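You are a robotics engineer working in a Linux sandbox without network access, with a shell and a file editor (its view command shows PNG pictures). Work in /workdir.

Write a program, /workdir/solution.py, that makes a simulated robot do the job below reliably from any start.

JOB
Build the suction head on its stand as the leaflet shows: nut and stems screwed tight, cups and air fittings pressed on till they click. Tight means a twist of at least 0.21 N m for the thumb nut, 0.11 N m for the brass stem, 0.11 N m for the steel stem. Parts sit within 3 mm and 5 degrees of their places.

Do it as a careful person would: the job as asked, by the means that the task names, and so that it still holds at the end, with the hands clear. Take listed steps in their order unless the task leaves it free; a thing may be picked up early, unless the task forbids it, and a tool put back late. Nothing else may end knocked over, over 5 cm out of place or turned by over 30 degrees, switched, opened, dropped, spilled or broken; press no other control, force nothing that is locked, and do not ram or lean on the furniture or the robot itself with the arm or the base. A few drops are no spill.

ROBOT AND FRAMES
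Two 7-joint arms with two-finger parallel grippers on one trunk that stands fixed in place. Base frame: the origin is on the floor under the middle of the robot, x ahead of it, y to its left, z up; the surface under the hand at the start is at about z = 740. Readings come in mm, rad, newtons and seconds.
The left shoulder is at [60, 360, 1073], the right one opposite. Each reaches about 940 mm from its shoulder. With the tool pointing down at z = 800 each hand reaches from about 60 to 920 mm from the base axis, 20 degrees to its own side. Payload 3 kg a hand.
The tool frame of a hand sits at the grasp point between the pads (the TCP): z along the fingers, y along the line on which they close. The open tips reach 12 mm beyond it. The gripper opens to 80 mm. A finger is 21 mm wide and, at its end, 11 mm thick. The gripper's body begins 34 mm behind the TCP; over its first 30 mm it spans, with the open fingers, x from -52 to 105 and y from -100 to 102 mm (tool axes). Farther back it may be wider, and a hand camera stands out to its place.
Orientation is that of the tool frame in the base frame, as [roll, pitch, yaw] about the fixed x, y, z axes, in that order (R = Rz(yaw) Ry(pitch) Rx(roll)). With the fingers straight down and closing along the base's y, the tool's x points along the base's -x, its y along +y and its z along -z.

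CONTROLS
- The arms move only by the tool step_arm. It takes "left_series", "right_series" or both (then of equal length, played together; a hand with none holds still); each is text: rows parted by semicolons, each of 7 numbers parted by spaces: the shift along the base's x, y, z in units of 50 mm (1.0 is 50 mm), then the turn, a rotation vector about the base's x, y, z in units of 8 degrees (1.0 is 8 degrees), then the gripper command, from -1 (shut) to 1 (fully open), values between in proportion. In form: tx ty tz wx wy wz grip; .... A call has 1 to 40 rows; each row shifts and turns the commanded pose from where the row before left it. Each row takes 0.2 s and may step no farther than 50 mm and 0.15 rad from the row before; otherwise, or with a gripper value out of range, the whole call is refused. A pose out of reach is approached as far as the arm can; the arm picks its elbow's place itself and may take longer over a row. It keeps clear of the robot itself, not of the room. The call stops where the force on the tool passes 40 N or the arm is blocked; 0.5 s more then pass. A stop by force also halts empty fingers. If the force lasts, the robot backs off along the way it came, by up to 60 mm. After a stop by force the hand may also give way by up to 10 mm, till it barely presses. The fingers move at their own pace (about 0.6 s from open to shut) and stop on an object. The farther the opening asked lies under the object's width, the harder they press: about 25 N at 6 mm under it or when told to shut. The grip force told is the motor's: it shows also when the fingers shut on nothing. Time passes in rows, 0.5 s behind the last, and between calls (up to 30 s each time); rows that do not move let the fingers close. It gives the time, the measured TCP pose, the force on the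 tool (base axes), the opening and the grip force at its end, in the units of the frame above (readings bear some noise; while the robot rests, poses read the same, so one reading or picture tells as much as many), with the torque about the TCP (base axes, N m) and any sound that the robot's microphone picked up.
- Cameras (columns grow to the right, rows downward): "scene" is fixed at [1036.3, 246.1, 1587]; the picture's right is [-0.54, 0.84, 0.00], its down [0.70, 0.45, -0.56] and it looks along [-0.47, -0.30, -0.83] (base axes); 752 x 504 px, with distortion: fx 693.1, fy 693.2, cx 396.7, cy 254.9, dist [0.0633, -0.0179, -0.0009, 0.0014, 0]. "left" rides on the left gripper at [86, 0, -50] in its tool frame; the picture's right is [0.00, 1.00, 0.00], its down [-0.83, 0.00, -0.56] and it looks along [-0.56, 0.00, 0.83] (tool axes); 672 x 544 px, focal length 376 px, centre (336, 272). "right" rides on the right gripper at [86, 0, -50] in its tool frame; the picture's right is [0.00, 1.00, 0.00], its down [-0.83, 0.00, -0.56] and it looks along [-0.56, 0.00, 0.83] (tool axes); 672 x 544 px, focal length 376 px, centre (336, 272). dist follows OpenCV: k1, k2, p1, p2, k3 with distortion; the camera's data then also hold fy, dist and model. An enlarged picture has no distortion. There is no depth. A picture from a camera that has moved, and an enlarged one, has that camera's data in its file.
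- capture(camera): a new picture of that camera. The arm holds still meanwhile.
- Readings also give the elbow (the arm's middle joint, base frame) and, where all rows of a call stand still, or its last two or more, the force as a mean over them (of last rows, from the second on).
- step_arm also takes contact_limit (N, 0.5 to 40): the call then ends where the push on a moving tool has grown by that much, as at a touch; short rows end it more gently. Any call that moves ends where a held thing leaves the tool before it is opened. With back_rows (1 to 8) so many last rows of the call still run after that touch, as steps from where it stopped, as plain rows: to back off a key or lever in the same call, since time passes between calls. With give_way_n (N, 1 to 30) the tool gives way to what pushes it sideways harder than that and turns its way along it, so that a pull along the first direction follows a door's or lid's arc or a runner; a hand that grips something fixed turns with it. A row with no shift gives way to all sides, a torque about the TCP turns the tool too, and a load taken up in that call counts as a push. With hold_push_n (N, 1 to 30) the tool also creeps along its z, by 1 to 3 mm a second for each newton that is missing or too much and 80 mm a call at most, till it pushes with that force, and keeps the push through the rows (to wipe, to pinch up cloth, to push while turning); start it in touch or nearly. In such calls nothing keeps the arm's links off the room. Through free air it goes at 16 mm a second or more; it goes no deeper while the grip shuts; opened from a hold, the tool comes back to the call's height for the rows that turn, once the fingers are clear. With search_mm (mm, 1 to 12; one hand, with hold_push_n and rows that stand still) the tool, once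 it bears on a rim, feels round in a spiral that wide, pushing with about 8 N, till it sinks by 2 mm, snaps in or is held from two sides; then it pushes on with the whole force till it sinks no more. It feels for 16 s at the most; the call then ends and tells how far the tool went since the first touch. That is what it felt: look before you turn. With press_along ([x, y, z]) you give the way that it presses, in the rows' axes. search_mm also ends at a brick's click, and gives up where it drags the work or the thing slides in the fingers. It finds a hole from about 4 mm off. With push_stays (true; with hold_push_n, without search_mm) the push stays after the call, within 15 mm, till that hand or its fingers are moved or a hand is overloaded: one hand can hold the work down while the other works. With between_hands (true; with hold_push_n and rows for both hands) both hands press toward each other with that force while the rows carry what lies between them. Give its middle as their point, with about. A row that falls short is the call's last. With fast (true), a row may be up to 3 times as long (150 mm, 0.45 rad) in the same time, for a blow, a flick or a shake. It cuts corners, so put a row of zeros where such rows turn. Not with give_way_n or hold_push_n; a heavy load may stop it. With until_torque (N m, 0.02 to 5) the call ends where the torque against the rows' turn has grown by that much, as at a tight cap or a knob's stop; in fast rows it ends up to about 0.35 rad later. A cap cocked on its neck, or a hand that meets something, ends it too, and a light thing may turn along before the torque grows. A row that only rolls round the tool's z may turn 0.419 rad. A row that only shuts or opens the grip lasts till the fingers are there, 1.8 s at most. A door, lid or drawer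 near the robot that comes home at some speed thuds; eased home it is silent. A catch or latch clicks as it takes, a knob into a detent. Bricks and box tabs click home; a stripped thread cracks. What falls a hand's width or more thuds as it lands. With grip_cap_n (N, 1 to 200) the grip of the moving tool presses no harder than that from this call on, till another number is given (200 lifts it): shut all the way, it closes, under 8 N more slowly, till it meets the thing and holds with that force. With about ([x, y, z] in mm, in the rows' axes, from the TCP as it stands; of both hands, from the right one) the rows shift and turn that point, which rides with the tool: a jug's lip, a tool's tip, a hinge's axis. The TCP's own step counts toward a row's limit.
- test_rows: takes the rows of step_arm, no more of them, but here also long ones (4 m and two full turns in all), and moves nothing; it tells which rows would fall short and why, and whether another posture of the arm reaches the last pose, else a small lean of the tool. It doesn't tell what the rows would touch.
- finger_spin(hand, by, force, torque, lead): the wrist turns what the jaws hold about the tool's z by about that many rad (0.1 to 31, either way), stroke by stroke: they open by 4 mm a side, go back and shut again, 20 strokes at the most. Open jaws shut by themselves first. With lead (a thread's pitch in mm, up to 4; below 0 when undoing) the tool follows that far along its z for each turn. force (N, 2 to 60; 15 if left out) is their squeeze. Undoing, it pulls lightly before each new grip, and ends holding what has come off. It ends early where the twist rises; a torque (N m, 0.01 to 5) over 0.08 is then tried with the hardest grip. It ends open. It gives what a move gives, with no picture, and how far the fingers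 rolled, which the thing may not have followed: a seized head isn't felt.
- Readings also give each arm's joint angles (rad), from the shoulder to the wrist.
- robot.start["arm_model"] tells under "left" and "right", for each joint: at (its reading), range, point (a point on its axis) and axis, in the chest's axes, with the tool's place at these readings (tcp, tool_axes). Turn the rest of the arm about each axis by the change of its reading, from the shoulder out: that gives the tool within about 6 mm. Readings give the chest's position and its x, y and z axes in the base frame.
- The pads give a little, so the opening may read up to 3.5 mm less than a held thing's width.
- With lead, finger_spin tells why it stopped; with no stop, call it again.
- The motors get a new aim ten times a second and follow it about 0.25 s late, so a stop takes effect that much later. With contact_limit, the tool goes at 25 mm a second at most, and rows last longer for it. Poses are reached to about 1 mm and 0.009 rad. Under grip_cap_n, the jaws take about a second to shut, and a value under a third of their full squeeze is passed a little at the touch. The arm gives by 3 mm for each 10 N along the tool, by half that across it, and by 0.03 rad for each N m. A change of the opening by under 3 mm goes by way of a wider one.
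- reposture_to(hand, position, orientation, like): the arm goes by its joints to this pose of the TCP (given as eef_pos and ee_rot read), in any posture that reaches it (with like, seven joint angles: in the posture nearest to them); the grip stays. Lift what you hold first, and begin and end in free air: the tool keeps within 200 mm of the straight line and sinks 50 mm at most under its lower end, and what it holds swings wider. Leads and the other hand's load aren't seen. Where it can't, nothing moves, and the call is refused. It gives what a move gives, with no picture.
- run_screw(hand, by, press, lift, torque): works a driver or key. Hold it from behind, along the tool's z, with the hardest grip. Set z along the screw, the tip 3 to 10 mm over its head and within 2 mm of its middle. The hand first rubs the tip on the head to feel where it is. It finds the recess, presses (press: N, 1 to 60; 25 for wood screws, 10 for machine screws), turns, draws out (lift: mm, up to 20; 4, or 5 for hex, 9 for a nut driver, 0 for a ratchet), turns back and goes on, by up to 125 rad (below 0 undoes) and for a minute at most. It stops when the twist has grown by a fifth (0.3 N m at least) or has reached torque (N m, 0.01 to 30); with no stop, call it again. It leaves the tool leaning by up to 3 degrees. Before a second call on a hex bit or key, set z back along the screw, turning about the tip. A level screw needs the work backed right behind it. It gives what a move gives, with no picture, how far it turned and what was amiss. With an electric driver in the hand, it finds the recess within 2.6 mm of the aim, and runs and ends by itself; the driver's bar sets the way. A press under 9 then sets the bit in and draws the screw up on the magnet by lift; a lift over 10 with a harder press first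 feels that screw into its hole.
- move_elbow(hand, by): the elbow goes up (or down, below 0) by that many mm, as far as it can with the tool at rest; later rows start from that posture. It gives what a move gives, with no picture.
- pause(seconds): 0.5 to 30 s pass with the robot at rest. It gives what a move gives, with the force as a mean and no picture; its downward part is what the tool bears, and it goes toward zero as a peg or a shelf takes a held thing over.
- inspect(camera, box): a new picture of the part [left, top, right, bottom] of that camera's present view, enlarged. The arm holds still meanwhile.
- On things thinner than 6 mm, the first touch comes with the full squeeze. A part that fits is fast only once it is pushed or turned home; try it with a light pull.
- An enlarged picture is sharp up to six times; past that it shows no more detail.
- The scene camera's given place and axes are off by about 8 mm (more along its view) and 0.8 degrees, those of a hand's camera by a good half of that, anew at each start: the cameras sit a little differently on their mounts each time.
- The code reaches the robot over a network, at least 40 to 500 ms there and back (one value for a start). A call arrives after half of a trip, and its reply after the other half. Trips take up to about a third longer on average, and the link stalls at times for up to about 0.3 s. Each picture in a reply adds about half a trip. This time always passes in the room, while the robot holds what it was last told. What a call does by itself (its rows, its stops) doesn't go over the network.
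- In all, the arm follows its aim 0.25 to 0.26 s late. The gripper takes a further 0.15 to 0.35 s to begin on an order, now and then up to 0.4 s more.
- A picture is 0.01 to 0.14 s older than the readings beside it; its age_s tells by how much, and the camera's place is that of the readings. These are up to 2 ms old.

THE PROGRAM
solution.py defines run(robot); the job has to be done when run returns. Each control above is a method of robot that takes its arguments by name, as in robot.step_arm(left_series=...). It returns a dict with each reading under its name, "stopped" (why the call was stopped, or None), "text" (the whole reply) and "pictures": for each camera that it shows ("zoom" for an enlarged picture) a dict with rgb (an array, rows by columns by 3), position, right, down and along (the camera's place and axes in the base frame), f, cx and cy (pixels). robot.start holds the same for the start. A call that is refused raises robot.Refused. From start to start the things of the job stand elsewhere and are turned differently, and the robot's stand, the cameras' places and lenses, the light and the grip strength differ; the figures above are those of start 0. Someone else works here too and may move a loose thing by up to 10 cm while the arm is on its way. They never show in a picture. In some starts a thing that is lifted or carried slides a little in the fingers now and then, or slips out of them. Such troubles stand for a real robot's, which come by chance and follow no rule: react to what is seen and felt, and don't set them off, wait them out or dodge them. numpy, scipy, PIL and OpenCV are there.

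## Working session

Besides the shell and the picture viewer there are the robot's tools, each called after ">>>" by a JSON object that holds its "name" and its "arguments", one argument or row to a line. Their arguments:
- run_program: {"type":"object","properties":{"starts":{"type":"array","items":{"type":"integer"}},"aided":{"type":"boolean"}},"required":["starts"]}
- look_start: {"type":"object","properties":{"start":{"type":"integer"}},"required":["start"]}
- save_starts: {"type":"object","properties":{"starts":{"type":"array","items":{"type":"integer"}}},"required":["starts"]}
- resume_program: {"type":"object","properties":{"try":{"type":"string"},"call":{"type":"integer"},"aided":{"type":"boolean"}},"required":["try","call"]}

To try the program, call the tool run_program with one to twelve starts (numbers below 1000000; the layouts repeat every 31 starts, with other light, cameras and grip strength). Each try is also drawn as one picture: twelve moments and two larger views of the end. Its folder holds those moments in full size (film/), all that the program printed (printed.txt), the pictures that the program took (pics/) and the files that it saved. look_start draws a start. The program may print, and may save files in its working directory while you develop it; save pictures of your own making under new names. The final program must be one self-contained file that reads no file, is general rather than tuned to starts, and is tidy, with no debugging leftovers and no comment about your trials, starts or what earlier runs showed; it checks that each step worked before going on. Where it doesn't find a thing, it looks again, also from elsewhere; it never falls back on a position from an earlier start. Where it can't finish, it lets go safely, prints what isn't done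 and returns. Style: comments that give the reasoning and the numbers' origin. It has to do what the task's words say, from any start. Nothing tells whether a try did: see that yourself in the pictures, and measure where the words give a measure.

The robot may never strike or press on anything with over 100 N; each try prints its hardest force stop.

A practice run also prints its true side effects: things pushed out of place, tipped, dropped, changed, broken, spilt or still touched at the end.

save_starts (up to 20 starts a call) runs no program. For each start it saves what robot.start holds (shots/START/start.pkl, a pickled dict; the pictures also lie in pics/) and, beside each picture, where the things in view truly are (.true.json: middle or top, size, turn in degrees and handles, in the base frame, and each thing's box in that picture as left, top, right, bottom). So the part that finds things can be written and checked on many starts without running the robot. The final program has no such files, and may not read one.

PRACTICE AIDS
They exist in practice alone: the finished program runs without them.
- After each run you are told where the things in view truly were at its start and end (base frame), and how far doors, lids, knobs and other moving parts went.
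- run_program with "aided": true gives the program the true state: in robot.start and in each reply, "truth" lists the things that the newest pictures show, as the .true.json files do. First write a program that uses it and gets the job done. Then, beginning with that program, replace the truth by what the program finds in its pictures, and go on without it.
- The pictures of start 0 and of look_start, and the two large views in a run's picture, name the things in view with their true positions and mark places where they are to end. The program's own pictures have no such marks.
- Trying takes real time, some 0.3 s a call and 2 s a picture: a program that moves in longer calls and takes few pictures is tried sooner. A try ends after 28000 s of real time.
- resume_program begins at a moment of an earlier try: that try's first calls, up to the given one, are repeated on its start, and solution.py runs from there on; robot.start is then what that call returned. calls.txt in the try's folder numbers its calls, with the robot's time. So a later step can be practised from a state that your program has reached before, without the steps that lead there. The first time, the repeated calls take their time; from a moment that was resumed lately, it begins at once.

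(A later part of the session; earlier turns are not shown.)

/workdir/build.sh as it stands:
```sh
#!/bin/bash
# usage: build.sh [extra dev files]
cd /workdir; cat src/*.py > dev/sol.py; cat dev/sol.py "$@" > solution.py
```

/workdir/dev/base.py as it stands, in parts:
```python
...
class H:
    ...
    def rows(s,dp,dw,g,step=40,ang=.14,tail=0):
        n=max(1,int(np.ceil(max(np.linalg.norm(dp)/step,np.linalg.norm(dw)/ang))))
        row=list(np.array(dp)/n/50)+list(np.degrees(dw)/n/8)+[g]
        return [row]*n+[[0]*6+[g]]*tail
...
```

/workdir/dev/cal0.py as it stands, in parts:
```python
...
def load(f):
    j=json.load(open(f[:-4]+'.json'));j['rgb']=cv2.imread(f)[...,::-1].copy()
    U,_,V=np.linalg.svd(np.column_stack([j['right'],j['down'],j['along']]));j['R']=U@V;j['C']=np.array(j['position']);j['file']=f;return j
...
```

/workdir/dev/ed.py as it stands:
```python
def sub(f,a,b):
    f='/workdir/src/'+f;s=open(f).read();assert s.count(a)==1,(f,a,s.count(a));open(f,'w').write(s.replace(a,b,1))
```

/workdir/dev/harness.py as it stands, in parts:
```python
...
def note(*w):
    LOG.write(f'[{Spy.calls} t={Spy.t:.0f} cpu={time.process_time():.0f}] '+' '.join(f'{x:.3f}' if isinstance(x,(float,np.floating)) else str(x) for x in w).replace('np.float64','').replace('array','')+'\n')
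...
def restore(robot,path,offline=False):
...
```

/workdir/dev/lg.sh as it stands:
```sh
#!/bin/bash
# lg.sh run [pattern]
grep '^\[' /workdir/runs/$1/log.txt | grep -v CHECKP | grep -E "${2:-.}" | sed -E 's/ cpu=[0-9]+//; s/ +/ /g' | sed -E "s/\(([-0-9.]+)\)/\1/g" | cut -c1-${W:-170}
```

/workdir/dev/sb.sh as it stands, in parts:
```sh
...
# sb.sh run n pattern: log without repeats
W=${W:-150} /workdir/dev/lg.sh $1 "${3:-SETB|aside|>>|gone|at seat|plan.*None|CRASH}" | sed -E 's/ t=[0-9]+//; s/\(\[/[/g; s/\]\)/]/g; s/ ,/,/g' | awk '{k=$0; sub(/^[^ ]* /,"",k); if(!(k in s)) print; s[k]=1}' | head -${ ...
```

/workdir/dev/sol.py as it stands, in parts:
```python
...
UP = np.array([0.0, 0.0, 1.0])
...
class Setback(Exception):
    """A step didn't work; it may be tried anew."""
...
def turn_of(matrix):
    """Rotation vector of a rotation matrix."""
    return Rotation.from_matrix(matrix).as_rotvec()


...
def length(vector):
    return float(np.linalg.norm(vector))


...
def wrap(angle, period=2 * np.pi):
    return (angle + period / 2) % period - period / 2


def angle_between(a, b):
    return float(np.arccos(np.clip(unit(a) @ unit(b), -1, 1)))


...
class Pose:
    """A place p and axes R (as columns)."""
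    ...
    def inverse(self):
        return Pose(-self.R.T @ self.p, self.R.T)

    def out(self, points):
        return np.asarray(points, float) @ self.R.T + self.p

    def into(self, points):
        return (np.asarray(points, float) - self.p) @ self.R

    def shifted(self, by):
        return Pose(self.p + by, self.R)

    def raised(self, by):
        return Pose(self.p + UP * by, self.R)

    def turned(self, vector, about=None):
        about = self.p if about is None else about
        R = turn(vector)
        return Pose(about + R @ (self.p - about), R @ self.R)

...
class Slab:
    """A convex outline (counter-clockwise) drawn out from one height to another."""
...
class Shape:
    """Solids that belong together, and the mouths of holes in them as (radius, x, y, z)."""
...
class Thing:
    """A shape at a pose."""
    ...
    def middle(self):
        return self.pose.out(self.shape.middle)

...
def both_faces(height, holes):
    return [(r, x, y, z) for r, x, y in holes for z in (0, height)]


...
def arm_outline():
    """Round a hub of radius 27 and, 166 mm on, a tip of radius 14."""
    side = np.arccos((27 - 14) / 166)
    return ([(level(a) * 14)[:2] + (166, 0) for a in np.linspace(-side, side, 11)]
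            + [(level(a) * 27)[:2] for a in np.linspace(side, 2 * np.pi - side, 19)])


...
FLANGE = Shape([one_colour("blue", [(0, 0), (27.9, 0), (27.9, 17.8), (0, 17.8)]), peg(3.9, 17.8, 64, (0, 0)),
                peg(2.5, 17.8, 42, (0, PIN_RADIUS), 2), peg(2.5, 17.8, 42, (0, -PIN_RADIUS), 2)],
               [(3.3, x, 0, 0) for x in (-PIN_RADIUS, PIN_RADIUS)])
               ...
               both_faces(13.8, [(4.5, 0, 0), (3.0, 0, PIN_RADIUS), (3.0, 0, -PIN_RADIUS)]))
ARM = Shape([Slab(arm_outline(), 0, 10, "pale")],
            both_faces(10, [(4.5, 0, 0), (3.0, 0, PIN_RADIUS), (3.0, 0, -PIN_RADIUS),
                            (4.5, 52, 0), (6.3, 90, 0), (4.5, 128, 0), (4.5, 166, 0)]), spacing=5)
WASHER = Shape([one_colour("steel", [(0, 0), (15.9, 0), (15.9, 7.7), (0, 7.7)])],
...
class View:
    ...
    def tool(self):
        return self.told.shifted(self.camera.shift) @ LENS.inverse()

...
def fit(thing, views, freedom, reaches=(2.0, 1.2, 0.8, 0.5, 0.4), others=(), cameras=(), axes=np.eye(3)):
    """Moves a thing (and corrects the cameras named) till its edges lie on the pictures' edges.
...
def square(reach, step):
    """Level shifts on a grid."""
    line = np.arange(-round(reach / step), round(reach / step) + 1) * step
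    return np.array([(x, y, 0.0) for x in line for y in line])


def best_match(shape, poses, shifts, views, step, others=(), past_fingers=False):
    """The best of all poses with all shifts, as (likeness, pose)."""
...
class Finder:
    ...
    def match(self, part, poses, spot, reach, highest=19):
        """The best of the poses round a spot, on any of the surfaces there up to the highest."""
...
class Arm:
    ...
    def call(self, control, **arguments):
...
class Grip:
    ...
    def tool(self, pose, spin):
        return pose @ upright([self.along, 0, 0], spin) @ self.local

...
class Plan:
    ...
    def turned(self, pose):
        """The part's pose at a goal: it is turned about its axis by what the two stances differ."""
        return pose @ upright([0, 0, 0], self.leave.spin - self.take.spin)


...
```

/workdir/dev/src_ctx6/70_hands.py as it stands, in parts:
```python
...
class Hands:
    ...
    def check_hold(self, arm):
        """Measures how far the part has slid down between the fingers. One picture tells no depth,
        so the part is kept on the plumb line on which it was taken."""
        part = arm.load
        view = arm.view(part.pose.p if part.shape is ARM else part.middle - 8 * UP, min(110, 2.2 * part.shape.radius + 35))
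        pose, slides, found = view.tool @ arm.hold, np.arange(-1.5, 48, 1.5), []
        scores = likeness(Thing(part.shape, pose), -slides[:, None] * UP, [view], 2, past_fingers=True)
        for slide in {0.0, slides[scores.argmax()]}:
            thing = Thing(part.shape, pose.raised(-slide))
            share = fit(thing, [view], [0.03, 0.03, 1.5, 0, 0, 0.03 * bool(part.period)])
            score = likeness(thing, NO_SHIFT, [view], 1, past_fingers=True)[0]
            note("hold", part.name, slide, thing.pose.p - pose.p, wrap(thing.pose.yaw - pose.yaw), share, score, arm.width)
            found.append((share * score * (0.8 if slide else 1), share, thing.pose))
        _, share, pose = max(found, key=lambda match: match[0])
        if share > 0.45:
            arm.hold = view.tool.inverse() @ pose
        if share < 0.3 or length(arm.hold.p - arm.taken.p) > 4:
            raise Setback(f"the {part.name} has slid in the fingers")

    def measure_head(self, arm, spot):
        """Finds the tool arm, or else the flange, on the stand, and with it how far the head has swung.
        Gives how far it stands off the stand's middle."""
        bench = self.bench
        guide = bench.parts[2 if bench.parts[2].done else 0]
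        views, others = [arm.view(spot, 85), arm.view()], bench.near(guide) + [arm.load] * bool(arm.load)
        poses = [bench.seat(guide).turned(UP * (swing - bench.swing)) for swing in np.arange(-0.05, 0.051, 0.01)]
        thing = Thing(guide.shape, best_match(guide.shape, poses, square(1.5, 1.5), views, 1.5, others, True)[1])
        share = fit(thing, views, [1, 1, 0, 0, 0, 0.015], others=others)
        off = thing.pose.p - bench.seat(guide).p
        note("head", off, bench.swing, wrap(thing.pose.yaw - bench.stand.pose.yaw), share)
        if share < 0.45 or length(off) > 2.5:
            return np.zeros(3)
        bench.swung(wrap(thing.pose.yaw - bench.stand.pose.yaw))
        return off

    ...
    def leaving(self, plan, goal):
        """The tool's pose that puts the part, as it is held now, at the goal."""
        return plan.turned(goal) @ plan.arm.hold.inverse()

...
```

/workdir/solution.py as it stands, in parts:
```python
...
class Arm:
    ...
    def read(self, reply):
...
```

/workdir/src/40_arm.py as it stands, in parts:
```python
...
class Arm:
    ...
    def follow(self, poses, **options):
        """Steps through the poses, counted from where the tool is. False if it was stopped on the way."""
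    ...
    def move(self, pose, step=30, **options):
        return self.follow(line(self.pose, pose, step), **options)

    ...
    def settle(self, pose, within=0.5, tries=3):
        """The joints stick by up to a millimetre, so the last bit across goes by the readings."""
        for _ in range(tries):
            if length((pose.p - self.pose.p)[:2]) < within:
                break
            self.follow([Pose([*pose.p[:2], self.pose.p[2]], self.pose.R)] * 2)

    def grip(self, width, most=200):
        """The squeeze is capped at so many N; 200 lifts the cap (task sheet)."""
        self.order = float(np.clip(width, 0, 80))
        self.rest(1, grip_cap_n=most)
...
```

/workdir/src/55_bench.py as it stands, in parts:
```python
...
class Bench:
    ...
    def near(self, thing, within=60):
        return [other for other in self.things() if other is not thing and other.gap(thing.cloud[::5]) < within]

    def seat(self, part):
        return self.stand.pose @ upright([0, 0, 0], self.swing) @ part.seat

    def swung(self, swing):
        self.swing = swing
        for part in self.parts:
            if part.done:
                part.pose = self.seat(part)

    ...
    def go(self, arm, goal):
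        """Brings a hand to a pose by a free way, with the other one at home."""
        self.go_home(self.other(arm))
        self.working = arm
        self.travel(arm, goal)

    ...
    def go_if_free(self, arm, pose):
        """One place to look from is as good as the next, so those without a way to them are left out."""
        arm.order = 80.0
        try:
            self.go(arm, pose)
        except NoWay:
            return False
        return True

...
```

View /workdir/v/a.png

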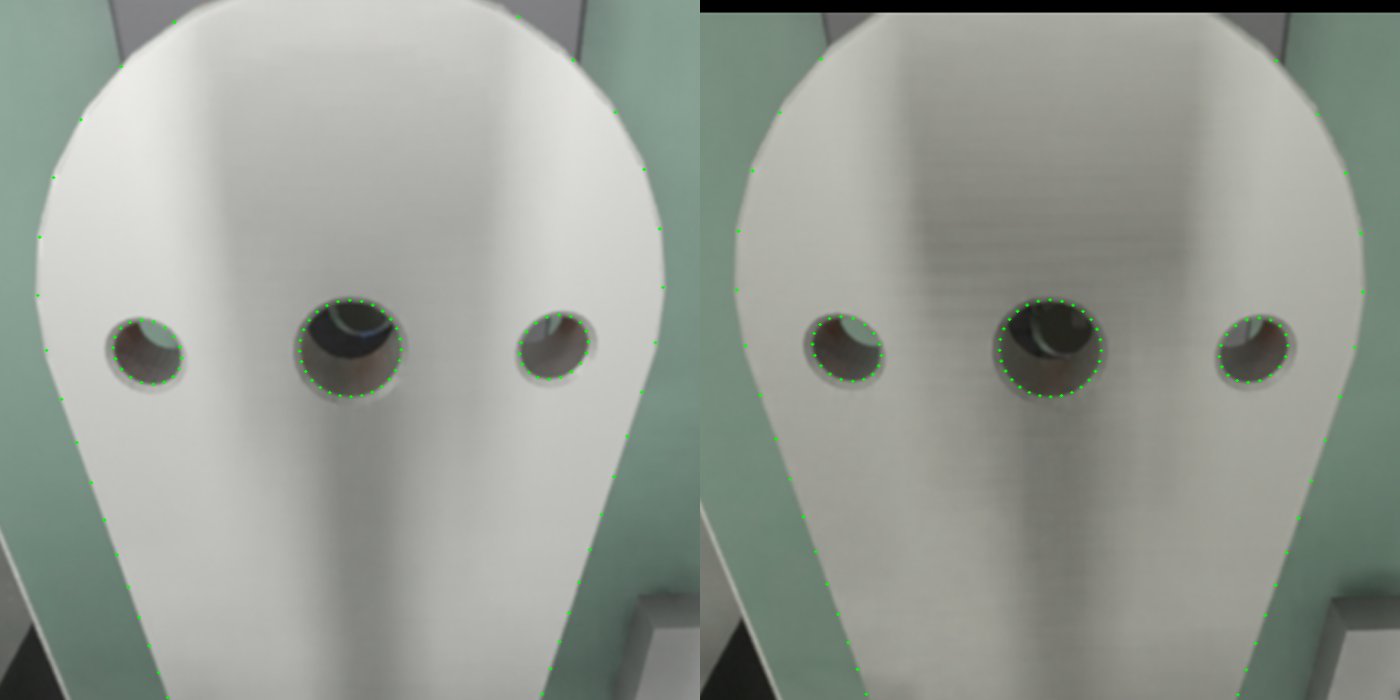

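```bash
cd /workdir; cat > dev/e.py <<'E'
from ed import sub
sub('25_parts.py','''ARM = Shape([Slab(arm_outline(), 0, 10, "pale")],
            both_faces(10, [''','''# The tool arm is 10 mm thick; the edges that show are those under its chamfers.
ARM = Shape([Slab(arm_outline(), 0, 9.5, "pale")],
            both_faces(9.5, [''')
sub('25_parts.py','''                            (4.5, 52, 0), (6.3, 90, 0)''','''                             (4.5, 52, 0), (6.3, 90, 0)''')
sub('40_arm.py','''        """The joints stick by up to a millimetre, so the last bit across goes by the readings."""
        for _ in range(tries):
            if length((pose.p - self.pose.p)[:2]) < within:
                break
            self.follow([Pose([*pose.p[:2], self.pose.p[2]], self.pose.R)] * 2)
''','''        """The joints stick by up to a millimetre, so the last bit across goes by the readings.
        With a load, it is the load's foot that has to be there."""
        foot = self.hold.p if self.load else np.zeros(3)
        for _ in range(tries):
            off = (pose.out(foot) - self.pose.out(foot)) * [1, 1, 0]
            if length(off) < within:
                break
            self.follow([self.pose.shifted(off)] * 2)
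''')
sub('55_bench.py','''        arm.order = 80.0
        try:''','''        arm.order = arm.order if arm.load else 80.0
        try:''')
sub('70_hands.py','''        part = arm.load
        view = arm.view(part.pose.p if part.shape is ARM else part.middle - 8 * UP, min(110, 2.2 * part.shape.radius + 35))
''','''        part = arm.load
        if part.shape is ARM:
            return self.check_long_hold(arm)
        view = arm.view(part.middle - 8 * UP, min(110, 2.2 * part.shape.radius + 35))
''')
sub('70_hands.py','''    def measure_head(self, arm, spot):
        """Finds the tool arm, or else the flange, on the stand, and with it how far the head has swung.
        Gives how far it stands off the stand's middle."""
        bench = self.bench
        guide = bench.parts[2 if bench.parts[2].done else 0]
        views, others = [arm.view(spot, 85), arm.view()], bench.near(guide) + [arm.load] * bool(arm.load)
        poses = [bench.seat(guide).turned(UP * (swing - bench.swing)) for swing in np.arange(-0.05, 0.051, 0.01)]
        thing = Thing(guide.shape, best_match(guide.shape, poses, square(1.5, 1.5), views, 1.5, others, True)[1])
        share = fit(thing, views, [1, 1, 0, 0, 0, 0.015], others=others)
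''','''    def check_long_hold(self, arm):
        """The tool arm is large enough for one picture to tell its whole pose. As it tapers, the pads
        meet it at two points only: it may pivot about them, or be squeezed out toward its hub."""
        view, best = arm.view(), (0.0, None)
        pose = view.tool @ arm.hold
        for slide, pivot in itertools.product((0, -5), (0, 0.08, -0.08, 0.16, -0.16)):
            thing = Thing(ARM, pose.turned(pose.R[:, 1] * pivot, view.tool.p + 8 * view.tool.axis).shifted(pose.R[:, 0] * slide))
            share = fit(thing, [view], [4, 1, 3, 0.01, 0.08, 0.02], (4, 3, 2, 1.2, 0.8, 0.5, 0.4), axes=pose.R)
            best = max(best, (share, thing.pose), key=lambda match: match[0])
            if share > 0.8:
                break
        note("hold arm", pose.into(best[1].p), turn_of(pose.R.T @ best[1].R) * 1000, best[0], slide, pivot, arm.width)
        if best[0] > 0.55:
            arm.hold = view.tool.inverse() @ best[1]
            arm.load.pose = arm.pose @ arm.hold
        slid = arm.hold.into([0, 0, 8]) - arm.taken.into([0, 0, 8])
        if best[0] < 0.55 or abs(slid[0]) > 9 or slid[2] > 4.5 or angle_between(arm.hold.axis, arm.taken.axis) > 0.2:
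            raise Setback("the tool arm has slid in the fingers")

    def measure_stud(self, arm, hover):
        """The tool arm in the hand hides the stud, so the hand steps to either side. Measured with
        the same camera as the tool arm, the stud shares its errors. Gives how far it is off."""
        bench, flange, views = self.bench, self.bench.parts[0], []
        for side in (-1, 1):
            if bench.go_if_free(arm, hover.shifted(hover.R[:, 1] * 48 * side)):
                views.append(arm.view(flange.pose.out(UP * 40), 80))
                views[-1].screens.append(Thing(ARM, arm.load.pose))
        thing = Thing(FLANGE, flange.pose)
        share = fit(thing, views, [2, 2, 2 * (len(views) > 1), 0, 0, 0.015], (3, 2, 1.2, 0.8, 0.5, 0.4), bench.near(flange))
        note("stud", flange.pose.into(thing.pose.p), wrap(thing.pose.yaw - flange.pose.yaw), share)
        return (thing.pose.p - flange.pose.p) * (share > 0.45)

    def measure_head(self, arm, spot):
        """Finds the flange on the stand; or the tool arm once it is on, and with it how far the head has swung.
        Gives how far it stands off the stand's middle."""
        bench, swings = self.bench, self.bench.parts[2].done
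        guide = bench.parts[2 * swings]
        views, others = [arm.view(spot, 85), arm.view()], bench.near(guide) + [arm.load] * bool(arm.load)
        poses = [bench.seat(guide).turned(UP * (swing - bench.swing)) for swing in np.arange(-5 * swings, 5 * swings + 1) / 100]
        thing = Thing(guide.shape, best_match(guide.shape, poses, square(1.5, 1.5), views, 1.5, others, True)[1])
        share = fit(thing, views, [1, 1, 0, 0, 0, 0.015 * swings], others=others)
''')
E
(cd dev; python3 e.py); cat > dev/x8.py <<'E'

def run(robot):
    import traceback
    job=restore(robot,'/workdir/runs/RUN/state_CALL.pkl');b=job.bench;H=job.hands;arm=b.working;part=arm.load;plan=arm.plan;b.swung(0.)
    try:
        H.check_hold(arm)
        off=H.measure_stud(arm,H.leaving(plan,b.seat(part)).raised(50));seat=b.seat(part).shifted(off)
        b.go(arm,H.leaving(plan,seat).raised(45))
        for o in OFFS:
            s=seat.shifted(seat.R@np.r_[o,0]);tool=H.leaving(plan,s);out=[]
            def at(): return seat.into((arm.pose@arm.hold).p)
            arm.move(tool.raised(42),8);out.append(at())
            for h in (38,35):
                arm.follow([arm.pose.shifted(s.p+UP*h-(arm.pose@arm.hold).p)]*2);out.append(at())
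            arm.settle(tool,.3);out.append(at())
            if o==OFFS[0]: arm.view(part.pose.p,30)
            arm.move(arm.pose.raised(27.5-at()[2]),2,contact_limit=4);out.append(at())
            note(o,*[q.round(1) for q in out],bool(arm.stopped))
            H.check_hold(arm)
            arm.move(arm.pose.raised(38-at()[2]),3,contact_limit=6)
    except Exception: note('CRASH',traceback.format_exc()[-400:])
OFFS=[(0,0),(.7,0),(-.7,0),(0,.7),(0,-.7),(1.3,0),(-1.3,0),(0,1.3),(0,-1.3)]
E
sed 's/RUN/025_start39/; s/CALL/89/' dev/x8.py > /tmp/x.py; ./build.sh dev/harness.py /tmp/x.py
```

```text
Traceback (most recent call last):
  File "/workdir/dev/e.py", line 2, in <module>
    sub('25_parts.py','''ARM = Shape([Slab(arm_outline(), 0, 10, "pale")],
    ~~~^^^^^^^^^^^^^^^^^^^^^^^^^^^^^^^^^^^^^^^^^^^^^^^^^^^^^^^^^^^^^^^^^^^
  File "/workdir/dev/ed.py", line 2, in sub
    f='/workdir/src/'+f;s=open(f).read();assert s.count(a)==1,(f,a,s.count(a));open(f,'w').write(s.replace(a,b,1))
                                                ^^^^^^^^^^^^^
AssertionError: ('/workdir/src/25_parts.py', 'ARM = Shape([Slab(arm_outline(), 0, 10, "pale")],\n            both_faces(10, [', 0)
```

>>> {"name": "resume_program", "arguments": {
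  "try": "025_start39",
  "call": 89
}}

```text
start 39: the program ran to its end; ended at 186 s after 1 calls; force stops 0; side effects: sh arm is still touched; picture: runs/029_start39/film.png
truly, at the start (base frame, mm): tool flange middle [824.0, 74.0, 772.0], turned 38.0 degrees; spacer middle [550.0, 227.0, 747.0], turned -30.0 degrees; tool arm middle [768.0, 209.0, 745.0], turned -130.0 degrees; thick washer middle [752.0, -4.0, 744.0], turned 94.0 degrees; brass stem middle [675.0, 45.0, 770.0], turned 118.0 degrees; suction cup middle [698.0, 190.0, 753.0], turned 67.0 degrees; steel stem middle [569.0, -224.0, 770.0], turned 67.0 degrees; suction cup middle [624.0, 239.0, 753.0], turned 178.0 degrees; air fitting middle [628.0, -89.0, 754.0], turned -71.0 degrees; air fitting middle [517.0, 90.0, 764.0], turned 81.0 degrees; thumb nut middle [671.0, 316.0, 749.0], turned 85.0 degrees; leaflet middle [848.0, -172.0, 873.0], turned -139.0 degrees
truly, at the end (base frame, mm): tool flange middle [591.0, 166.0, 802.0], turned -135.0 degrees; spacer middle [591.0, 166.0, 795.0], turned -134.0 degrees; tool arm middle [535.0, 115.0, 858.0], turned -137.0 degrees; thick washer middle [752.0, -4.0, 744.0], turned 94.0 degrees; brass stem middle [675.0, 45.0, 770.0], turned 118.0 degrees; suction cup middle [698.0, 190.0, 753.0], turned 67.0 degrees; steel stem middle [569.0, -224.0, 770.0], turned 67.0 degrees; suction cup middle [624.0, 239.0, 753.0], turned 178.0 degrees; air fitting middle [628.0, -89.0, 754.0], turned -71.0 degrees; air fitting middle [616.0, 36.0, 755.0], turned 156.0 degrees; thumb nut middle [671.0, 316.0, 749.0], turned 85.0 degrees; leaflet middle [848.0, -172.0, 873.0], turned -139.0 degrees
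```

```bash
cd /workdir; W=250 dev/lg.sh 029_start39 | sed -E 's/ t=[0-9]+//'; sed 's/RUN/025_start34/; s/CALL/88/' dev/x8.py > /tmp/x.py; ./build.sh dev/harness.py /tmp/x.py
```

```text
[90] hold tool arm 0.000 [-0.14 0.15 -1.67] 0.003 0.668 0.384 44.800
[90] hold tool arm 3.000 [ 0.03 -0.03 -2.11] -0.001 0.614 0.391 44.800
[90] CRASH Traceback (most recent call last):
```

>>> {"name": "resume_program", "arguments": {
  "try": "025_start34",
  "call": 88
}}

```text
start 34: the program ran to its end; ended at 142 s after 1 calls; force stops 0; side effects: sh arm is still touched; picture: runs/030_start34/film.png
truly, at the start (base frame, mm): tool flange middle [708.0, -50.0, 772.0], turned 19.0 degrees; spacer middle [722.0, 125.0, 747.0], turned 153.0 degrees; tool arm middle [766.0, -134.0, 745.0], turned 179.0 degrees; thick washer middle [779.0, 41.0, 744.0], turned 3.0 degrees; brass stem middle [345.0, -106.0, 770.0], turned -17.0 degrees; suction cup middle [464.0, -172.0, 753.0], turned 169.0 degrees; steel stem middle [445.0, 110.0, 770.0], turned 107.0 degrees; suction cup middle [615.0, -138.0, 753.0], turned -72.0 degrees; air fitting middle [617.0, -26.0, 754.0], turned 94.0 degrees; air fitting middle [379.0, -191.0, 754.0], turned -18.0 degrees; thumb nut middle [854.0, -40.0, 749.0], turned -154.0 degrees; leaflet middle [566.0, -320.0, 873.0], turned 178.0 degrees; seal carton middle [925.0, -375.0, 755.0], turned -178.0 degrees; seal carton middle [922.0, -432.0, 755.0], turned 177.0 degrees
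truly, at the end (base frame, mm): tool flange middle [685.0, 50.0, 802.0], turned -1.0 degrees; spacer middle [684.0, 50.0, 795.0], turned 179.0 degrees; tool arm middle [609.0, 51.0, 858.0], turned -179.0 degrees; thick washer middle [779.0, 41.0, 744.0], turned 3.0 degrees; suction cup middle [464.0, -172.0, 753.0], turned 169.0 degrees; steel stem middle [445.0, 110.0, 770.0], turned 107.0 degrees; suction cup middle [615.0, -138.0, 753.0], turned -72.0 degrees; air fitting middle [617.0, -26.0, 754.0], turned 94.0 degrees; air fitting middle [379.0, -191.0, 754.0], turned -18.0 degrees; thumb nut middle [854.0, -40.0, 749.0], turned -154.0 degrees; leaflet middle [566.0, -320.0, 873.0], turned 178.0 degrees
```

```bash
cd /workdir; W=250 dev/lg.sh 030_start34 | sed -E 's/ t=[0-9]+//'
```

```text
[89] hold tool arm 0.000 [-0. 0.02 -0.14] 0.000 0.591 0.253 44.200
[89] CRASH Traceback (most recent call last):
```

```bash
cd /workdir; cat > dev/ed.py <<'E'
import glob,atexit,sys
S={f:open(f).read() for f in glob.glob('/workdir/src/*.py')};bad=[]
def sub(*w):
    a,b=w[-2:];hits=[f for f in S for _ in range(S[f].count(a))]
    if len(hits)!=1: bad.append((len(hits),a[:80]));return
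    S[hits[0]]=S[hits[0]].replace(a,b,1)
@atexit.register
def save():
    if bad: print('EDIT FAILED, nothing written',bad);return
    for f in S: open(f,'w').write(S[f])
E
(cd dev; python3 e.py); sed 's/RUN/025_start39/; s/CALL/89/' dev/x8.py > /tmp/x.py; ./build.sh dev/harness.py /tmp/x.py; grep -c measure_stud solution.py
```

```text
2
```

>>> {"name": "resume_program", "arguments": {
  "try": "025_start39",
  "call": 89
}}

```text
start 39: the program ran to its end; ended at 268 s after 65 calls; force stops 0; side effects: sh arm is still touched; picture: runs/031_start39/film.png
truly, at the start (base frame, mm): tool flange middle [824.0, 74.0, 772.0], turned 38.0 degrees; spacer middle [550.0, 227.0, 747.0], turned -30.0 degrees; tool arm middle [768.0, 209.0, 745.0], turned -130.0 degrees; thick washer middle [752.0, -4.0, 744.0], turned 94.0 degrees; brass stem middle [675.0, 45.0, 770.0], turned 118.0 degrees; suction cup middle [698.0, 190.0, 753.0], turned 67.0 degrees; steel stem middle [569.0, -224.0, 770.0], turned 67.0 degrees; suction cup middle [624.0, 239.0, 753.0], turned 178.0 degrees; air fitting middle [628.0, -89.0, 754.0], turned -71.0 degrees; air fitting middle [517.0, 90.0, 764.0], turned 81.0 degrees; thumb nut middle [671.0, 316.0, 749.0], turned 85.0 degrees; leaflet middle [848.0, -172.0, 873.0], turned -139.0 degrees
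truly, at the end (base frame, mm): tool flange middle [590.0, 166.0, 802.0], turned -135.0 degrees; spacer middle [591.0, 166.0, 795.0], turned -134.0 degrees; tool arm middle [537.0, 112.0, 832.0], turned -135.0 degrees; thick washer middle [752.0, -4.0, 744.0], turned 94.0 degrees; brass stem middle [675.0, 45.0, 770.0], turned 118.0 degrees; suction cup middle [698.0, 190.0, 753.0], turned 67.0 degrees; steel stem middle [569.0, -224.0, 770.0], turned 67.0 degrees; suction cup middle [624.0, 239.0, 753.0], turned 178.0 degrees; air fitting middle [628.0, -89.0, 754.0], turned -71.0 degrees; air fitting middle [616.0, 36.0, 755.0], turned 156.0 degrees; thumb nut middle [671.0, 316.0, 749.0], turned 85.0 degrees; leaflet middle [848.0, -172.0, 873.0], turned -139.0 degrees
```

```bash
cd /workdir; W=250 dev/lg.sh 031_start39 | sed -E 's/ t=[0-9]+//'; sed 's/RUN/025_start34/; s/CALL/88/' dev/x8.py > /tmp/x.py; ./build.sh dev/harness.py /tmp/x.py
```

```text
[90] hold arm [ 0.97 -0.02 -2.27] [-1.86 -7.56 0.08] 0.926 0 0 44.800
[94] stud [ 0.55 0.84 -1.16] 0.000 0.842
[102] (0, 0) [-0.7 -1. 41.4] [ 1.1 1. 37.7] [ 0.3 -0.2 35.1] [ 0.2 -0.1 35.1] [-0.1 -0.7 27.7] False
[103] hold arm [-0.05 0. 0.06] [-0.93 1.47 -0.16] 0.905 0 0 44.800
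[108] (0.7, 0) [-0.3 0.4 40.9] [ 1. -0.5 38.3] [ 0.7 0.2 34.6] [ 0.7 0.2 34.6] [-0.1 0. 28.2] False
[109] hold arm [ 0.01 -0. 0.11] [-0.41 1.89 0.18] 0.913 0 0 44.800
[117] (-0.7, 0) [-1.4 -0.2 42. ] [-0.4 1.2 37.7] [-0.9 -1. 35.8] [-1. 0.3 35.6] [-0.6 -0. 27.9] False
[118] hold arm [-0.5 -0.11 4.05] [-0.6 71.64 2.14] 0.929 0 0 44.800
[126] (0, 0.7) [ 0. 1. 42.8] [ 0. 1.1 38.1] [-0.8 0.4 35.4] [ 0.2 1.8 35.4] [ 0.6 0.7 26.7] False
[127] hold arm [-0.03 -0.02 0.44] [-0.85 8.06 0.23] 0.941 0 0 44.800
[135] (0, -0.7) [-0. -1.3 42.8] [ 0.8 -0.4 37.5] [-0.6 -1.1 35.1] [-0. -1.8 35.3] [ 1. -0.9 28.1] False
[136] hold arm [-0.31 -0.01 1.88] [ 0.4 32.8 0.43] 0.928 0 0 44.800
[144] (1.3, 0) [ 0.9 0.5 41.5] [ 1.4 -0.6 38. ] [ 1.1 0.4 34.9] [ 1.4 -0.5 35.2] [ 1.8 -0.5 28.1] False
[145] hold arm [-0.35 -0.05 2.73] [ 0.82 48.44 0.9 ] 0.920 0 0 44.800
[153] (-1.3, 0) [-1.3 -0.6 43.9] [-2.2 0.7 36.8] [-0.7 0.2 35.4] [-0.7 -0.1 35.4] [-0.2 0.2 27.9] False
[154] hold arm [-0.56 -0.02 4.52] [ 0.53 79.31 0.37] 0.911 0 0.080 44.800
[154] CRASH ck (most recent call last):
```

>>> {"name": "resume_program", "arguments": {
  "try": "025_start34",
  "call": 88
}}

```text
start 34: the program ran to its end; ended at 216 s after 79 calls; force stops 0; side effects: sh arm is still touched; picture: runs/032_start34/film.png
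truly, at the start (base frame, mm): tool flange middle [708.0, -50.0, 772.0], turned 19.0 degrees; spacer middle [722.0, 125.0, 747.0], turned 153.0 degrees; tool arm middle [766.0, -134.0, 745.0], turned 179.0 degrees; thick washer middle [779.0, 41.0, 744.0], turned 3.0 degrees; brass stem middle [345.0, -106.0, 770.0], turned -17.0 degrees; suction cup middle [464.0, -172.0, 753.0], turned 169.0 degrees; steel stem middle [445.0, 110.0, 770.0], turned 107.0 degrees; suction cup middle [615.0, -138.0, 753.0], turned -72.0 degrees; air fitting middle [617.0, -26.0, 754.0], turned 94.0 degrees; air fitting middle [379.0, -191.0, 754.0], turned -18.0 degrees; thumb nut middle [854.0, -40.0, 749.0], turned -154.0 degrees; leaflet middle [566.0, -320.0, 873.0], turned 178.0 degrees; seal carton middle [925.0, -375.0, 755.0], turned -178.0 degrees; seal carton middle [922.0, -432.0, 755.0], turned 177.0 degrees
truly, at the end (base frame, mm): tool flange middle [685.0, 50.0, 802.0], turned 0.0 degrees; spacer middle [685.0, 50.0, 795.0], turned -180.0 degrees; tool arm middle [608.0, 53.0, 835.0], turned 180.0 degrees; thick washer middle [779.0, 41.0, 744.0], turned 3.0 degrees; suction cup middle [464.0, -172.0, 753.0], turned 169.0 degrees; steel stem middle [445.0, 110.0, 770.0], turned 107.0 degrees; suction cup middle [615.0, -138.0, 753.0], turned -72.0 degrees; air fitting middle [617.0, -26.0, 754.0], turned 94.0 degrees; air fitting middle [379.0, -191.0, 754.0], turned -18.0 degrees; thumb nut middle [854.0, -40.0, 749.0], turned -154.0 degrees; leaflet middle [566.0, -320.0, 873.0], turned 178.0 degrees
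```

```bash
cd /workdir; W=250 dev/lg.sh 032_start34 | sed -E 's/ t=[0-9]+//'
```

```text
[89] hold arm [-0.3 -0.13 0.27] [ 0.29 6.82 10.18] 0.982 0 0 44.300
[93] stud [0.5 0.55 0.59] -0.000 0.784
[101] (0, 0) [-0.8 0.8 41.2] [ 0.8 0.2 38. ] [-0.9 -0.3 35.1] [-0. -0. 34.7] [ 0.9 -0.2 27.5] False
[102] hold arm [-0.04 -0. -0.05] [-0.27 0.35 0.14] 0.988 0 0 44.300
[110] (0.7, 0) [ 1. -0.2 42.2] [ 0.8 0.1 37.5] [-0.1 -0.1 35.6] [ 0.9 0.7 35.1] [ 0.6 -0.2 27.9] False
[111] hold arm [-0.02 -0. 0.02] [-0.4 1.14 -0.04] 0.994 0 0 44.300
[119] (-0.7, 0) [ 0. -0.1 42.2] [-0.8 -0.5 38.3] [-1.2 0.3 34.5] [-1.4 0.5 35.3] [ 0.3 0.4 27. ] False
[120] hold arm [-0.03 -0.03 0.18] [-0. 4.42 0.19] 0.970 0 0 44.300
[125] (0, 0.7) [ 0.7 -0.1 41.8] [-0.2 1. 37.8] [ 0.1 0.9 34.8] [ 0.1 0.9 34.8] [-0.1 0.4 26.9] False
[126] hold arm [-0. 0.01 0. ] [ 0.23 0.22 -0.1 ] 0.951 0 0 44.300
[131] (0, -0.7) [-0.3 -0.4 41.2] [-0.4 -0.5 37.5] [-0.1 -0.5 35.2] [-0.1 -0.5 35.2] [ 0.3 -0.7 27.5] False
[132] hold arm [-0.02 0.01 0.01] [ 0.04 0.88 -0.04] 0.956 0 0 44.300
[140] (1.3, 0) [ 1.2 0.1 41.7] [ 2. 0.6 38.7] [ 0.8 0. 35.2] [ 2. 0.4 35.3] [ 2.7 0.5 28.8] False
[141] hold arm [-0.33 -0. 2.29] [ 0.11 40.5 0.09] 0.937 0 0 44.300
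[149] (-1.3, 0) [-0.7 -0.5 42.1] [-0.8 -0.3 38.4] [-1.2 0.9 35. ] [-2.4 -0.8 35.2] [-1.3 -1.7 28.5] False
[150] hold arm [-0.37 -0. 2.91] [ 0.01 50.13 -0.04] 0.968 0 0 44.300
[157] (0, 1.3) [ 0.1 1.3 41.5] [-0.1 1.5 37.6] [-0.3 1.3 34.9] [-0.1 1.5 35.7] [ 0.1 1.2 27.8] False
[158] hold arm [-0.39 0.05 2.66] [-0.29 46.68 -0.64] 0.974 0 0 44.300
[166] (0, -1.3) [ 0.2 -1. 42.7] [ 0.9 -2.2 38.9] [-0.8 -0.5 33.5] [-0.5 -1.5 34.4] [-0. -1.6 27.8] False
[167] hold arm [-0.46 0.03 3.38] [-0.28 58.79 -0.42] 0.981 0 0 44.300
[167] CRASH ck (most recent call last):
```

```bash
cd /workdir; cat > /tmp/x.py <<'E'

def run(robot):
    import traceback
    job=restore(robot,'/workdir/runs/025_start39/state_89.pkl');b=job.bench;H=job.hands;arm=b.working;rng=np.random.default_rng(0);R=[]
    def go(rows,tag,**k):
        p=arm.pose;rows=np.array(rows,float)
        arm.call('step_arm',left_series='; '.join(' '.join(f'{v:.5f}' for v in [*(r/50),0,0,0,-1]) for r in rows),**k)
        R.append((tag,rows.sum(0),arm.pose.p-p.p,turn_of(arm.pose.R@p.R.T),arm.angles))
    try:
        go([[0,0,20]],'up')
        for k in range(30): go([np.r_[rng.uniform(-1,1,2),0],[0,0,0]],'xy')
        for k in range(3): go([[0,0,0]]*2,'zero')
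        for k in range(24): go([[0,0,3*(-1 if k%8<4 else 1)],[0,0,0]],'z')
        for k in range(12): go([[0,0,.7*(-1 if k%4<2 else 1)]]*10,'slow')
        for k in range(12): go([[0,0,7*(-1 if k%4<2 else 1)]],'fast')
        for k in range(12): go([[0,0,1.75*(-1 if k%4<2 else 1)]]*4,'lim',contact_limit=4)
    except Exception: note('CRASH',traceback.format_exc()[-400:])
    pickle.dump(R,open('R.pkl','wb'))
E
./build.sh dev/harness.py /tmp/x.py
```

```text
(no output)
```

>>> {"name": "resume_program", "arguments": {
  "try": "025_start39",
  "call": 89
}}

```text
start 39: the program ran to its end; ended at 321 s after 94 calls; force stops 0; side effects: sh arm is still touched; picture: runs/033_start39/film.png
truly, at the start (base frame, mm): tool flange middle [824.0, 74.0, 772.0], turned 38.0 degrees; spacer middle [550.0, 227.0, 747.0], turned -30.0 degrees; tool arm middle [768.0, 209.0, 745.0], turned -130.0 degrees; thick washer middle [752.0, -4.0, 744.0], turned 94.0 degrees; brass stem middle [675.0, 45.0, 770.0], turned 118.0 degrees; suction cup middle [698.0, 190.0, 753.0], turned 67.0 degrees; steel stem middle [569.0, -224.0, 770.0], turned 67.0 degrees; suction cup middle [624.0, 239.0, 753.0], turned 178.0 degrees; air fitting middle [628.0, -89.0, 754.0], turned -71.0 degrees; air fitting middle [517.0, 90.0, 764.0], turned 81.0 degrees; thumb nut middle [671.0, 316.0, 749.0], turned 85.0 degrees; leaflet middle [848.0, -172.0, 873.0], turned -139.0 degrees
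truly, at the end (base frame, mm): tool flange middle [591.0, 166.0, 802.0], turned -135.0 degrees; spacer middle [591.0, 166.0, 795.0], turned -134.0 degrees; tool arm middle [538.0, 112.0, 878.0], turned -137.0 degrees; thick washer middle [752.0, -4.0, 744.0], turned 94.0 degrees; brass stem middle [675.0, 45.0, 770.0], turned 118.0 degrees; suction cup middle [698.0, 190.0, 753.0], turned 67.0 degrees; steel stem middle [569.0, -224.0, 770.0], turned 67.0 degrees; suction cup middle [624.0, 239.0, 753.0], turned 178.0 degrees; air fitting middle [628.0, -89.0, 754.0], turned -71.0 degrees; air fitting middle [616.0, 36.0, 755.0], turned 156.0 degrees; thumb nut middle [671.0, 316.0, 749.0], turned 85.0 degrees; leaflet middle [848.0, -172.0, 873.0], turned -139.0 degrees
```

```bash
cd /workdir; cat > /tmp/a.py <<'E'
import pickle,numpy as np,glob
np.set_printoptions(precision=1,suppress=True,linewidth=220)
R=pickle.load(open(sorted(glob.glob('runs/*/R.pkl'))[-1],'rb'))
E=np.array([r[2]-r[1] for r in R]);C=E.cumsum(0);W=np.array([r[3] for r in R]).cumsum(0)*1000
for tag in('xy','zero','z','slow','fast','lim'):
    i=[k for k,r in enumerate(R) if r[0]==tag];e=E[i]
    print(tag,'std',e.std(0).round(2).tolist(),'lag1',[round(float(np.corrcoef(e[:-1,a],e[1:,a])[0,1]),2) for a in range(3)] if len(i)>4 else '')
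    for a in range(3): print('   ',C[i,a])
    print('  yaw',W[i,2].round())
E
python3 /tmp/a.py
```

```text
xy std [0.43, 0.4, 0.58] lag1 [-0.32, -0.03, -0.5]
    [ 0.4  0.6 -0.1 -0.3  0.  -0.6 -0.5 -1.2 -0.5 -0.1  0.2 -0.   0.4 -0.1  0.5  0.1 -0.3 -0.2  0.4  0.2  0.  -0.2  0.2  0.8  0.   0.3  0.2  0.1  0.2  0.3]
    [-0.  -0.2 -1.1 -1.6 -1.3 -0.4 -1.2 -1.4 -1.  -0.9 -0.8 -1.1 -1.1 -1.3 -2.  -1.6 -1.5 -1.  -0.8 -1.3 -0.9 -0.6 -1.2 -1.3 -1.1 -1.2 -1.5 -1.6 -2.2 -2.3]
    [ 0.2  0.6  0.   0.   0.3  0.3 -0.3  0.5 -0.4 -0.1  0.2 -0.7  0.2 -0.6 -0.4 -0.3  0.2  0.5 -0.4  0.7  0.7  0.7 -0.2 -0.2  0.1  0.5  0.   0.6  0.5 -0.2]
  yaw [-0. -0.  0.  0.  0.  0.  0.  0. -0.  0.  0. -0.  0. -0.  0.  0.  0.  0. -0.  0.  0.  0. -0.  0.  0. -0.  0.  0.  0. -0.]
zero std [0.0, 0.0, 0.08] lag1 
    [0.3 0.3 0.3]
    [-2.3 -2.3 -2.3]
    [-0.1 -0.1 -0.2]
  yaw [0. 0. 0.]
z std [0.4, 0.29, 0.37] lag1 [-0.21, -0.28, -0.48]
    [-0.6 -0.   0.2 -0.   0.2 -0.6 -0.5 -0.4  0.4  0.6  0.3  0.5  0.7  0.4  0.5  0.5  0.7  0.2 -0.1 -0.4 -0.  -0.1 -0.7 -0.5]
    [-1.8 -2.1 -2.1 -1.8 -2.1 -1.6 -1.6 -1.8 -2.  -2.1 -2.  -2.1 -1.6 -1.4 -1.1 -1.4 -1.4 -1.7 -1.6 -1.6 -1.3 -1.2 -1.9 -1.7]
    [ 0.   0.2  0.6  0.5  0.1  0.4 -0.3 -0.1  0.2  0.3  0.5  0.5  0.   0.9  0.4  0.4  0.3  0.4  0.   0.2  0.1 -0.5 -0.2 -0.6]
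  yaw [-0.  0.  0.  0.  0. -0. -0.  0.  0.  0.  0.  0.  0. -0. -0.  0. -0.  0.  0.  0. -0. -0. -0.  0.]
slow std [0.46, 0.19, 0.58] lag1 [-0.41, -0.42, -0.22]
    [-0.3  0.2  0.1 -0.4 -0.2 -0.1 -0.3 -0.8  0.3 -0.2 -0.3  0.2]
    [-1.7 -1.5 -1.4 -1.4 -1.6 -1.5 -1.3 -1.7 -1.4 -1.3 -1.2 -1.4]
    [ 0.5  0.7  0.6 -0.5 -0.1  0.4  0.   0.1  0.7  0.1  0.4  0. ]
  yaw [ 0.  0. -0.  0.  0. -0.  0.  0.  0.  0.  0.  0.]
fast std [0.48, 0.42, 0.45] lag1 [-0.24, 0.08, -0.51]
    [ 0.1 -0.  -0.  -0.1 -0.4  0.3  0.7 -0.7 -0.5 -0.3 -0.2 -0.2]
    [-1.8 -1.7 -1.4 -1.3 -2.2 -2.4 -2.3 -1.4 -1.5 -1.3 -1.1 -0.7]
    [ 0.4  0.1  0.1  0.2  0.1  0.7  0.6  0.4  0.2  0.4 -0.8 -0.3]
  yaw [ 0. -0. -0. -0.  0.  0. -0. -0.  0.  0. -0. -0.]
lim std [0.69, 0.74, 0.66] lag1 [-0.15, -0.57, -0.44]
    [-0.6  0.3  0.4 -0.1 -1.  -0.1  0.2  0.1 -0.5 -1.2  0.2  0.3]
    [-1.8 -2.  -1.8 -1.2 -0.7 -1.3 -1.5 -0.8 -2.1 -1.2 -2.1 -1.4]
    [ 0.  -1.1  0.1  0.2  0.2 -0.7 -0.2 -0.3 -0.7 -1.   0.1  0. ]
  yaw [ 0. -0. -0. -0.  0. -0.  0.  0.  0. -0.  0.  0.]
```

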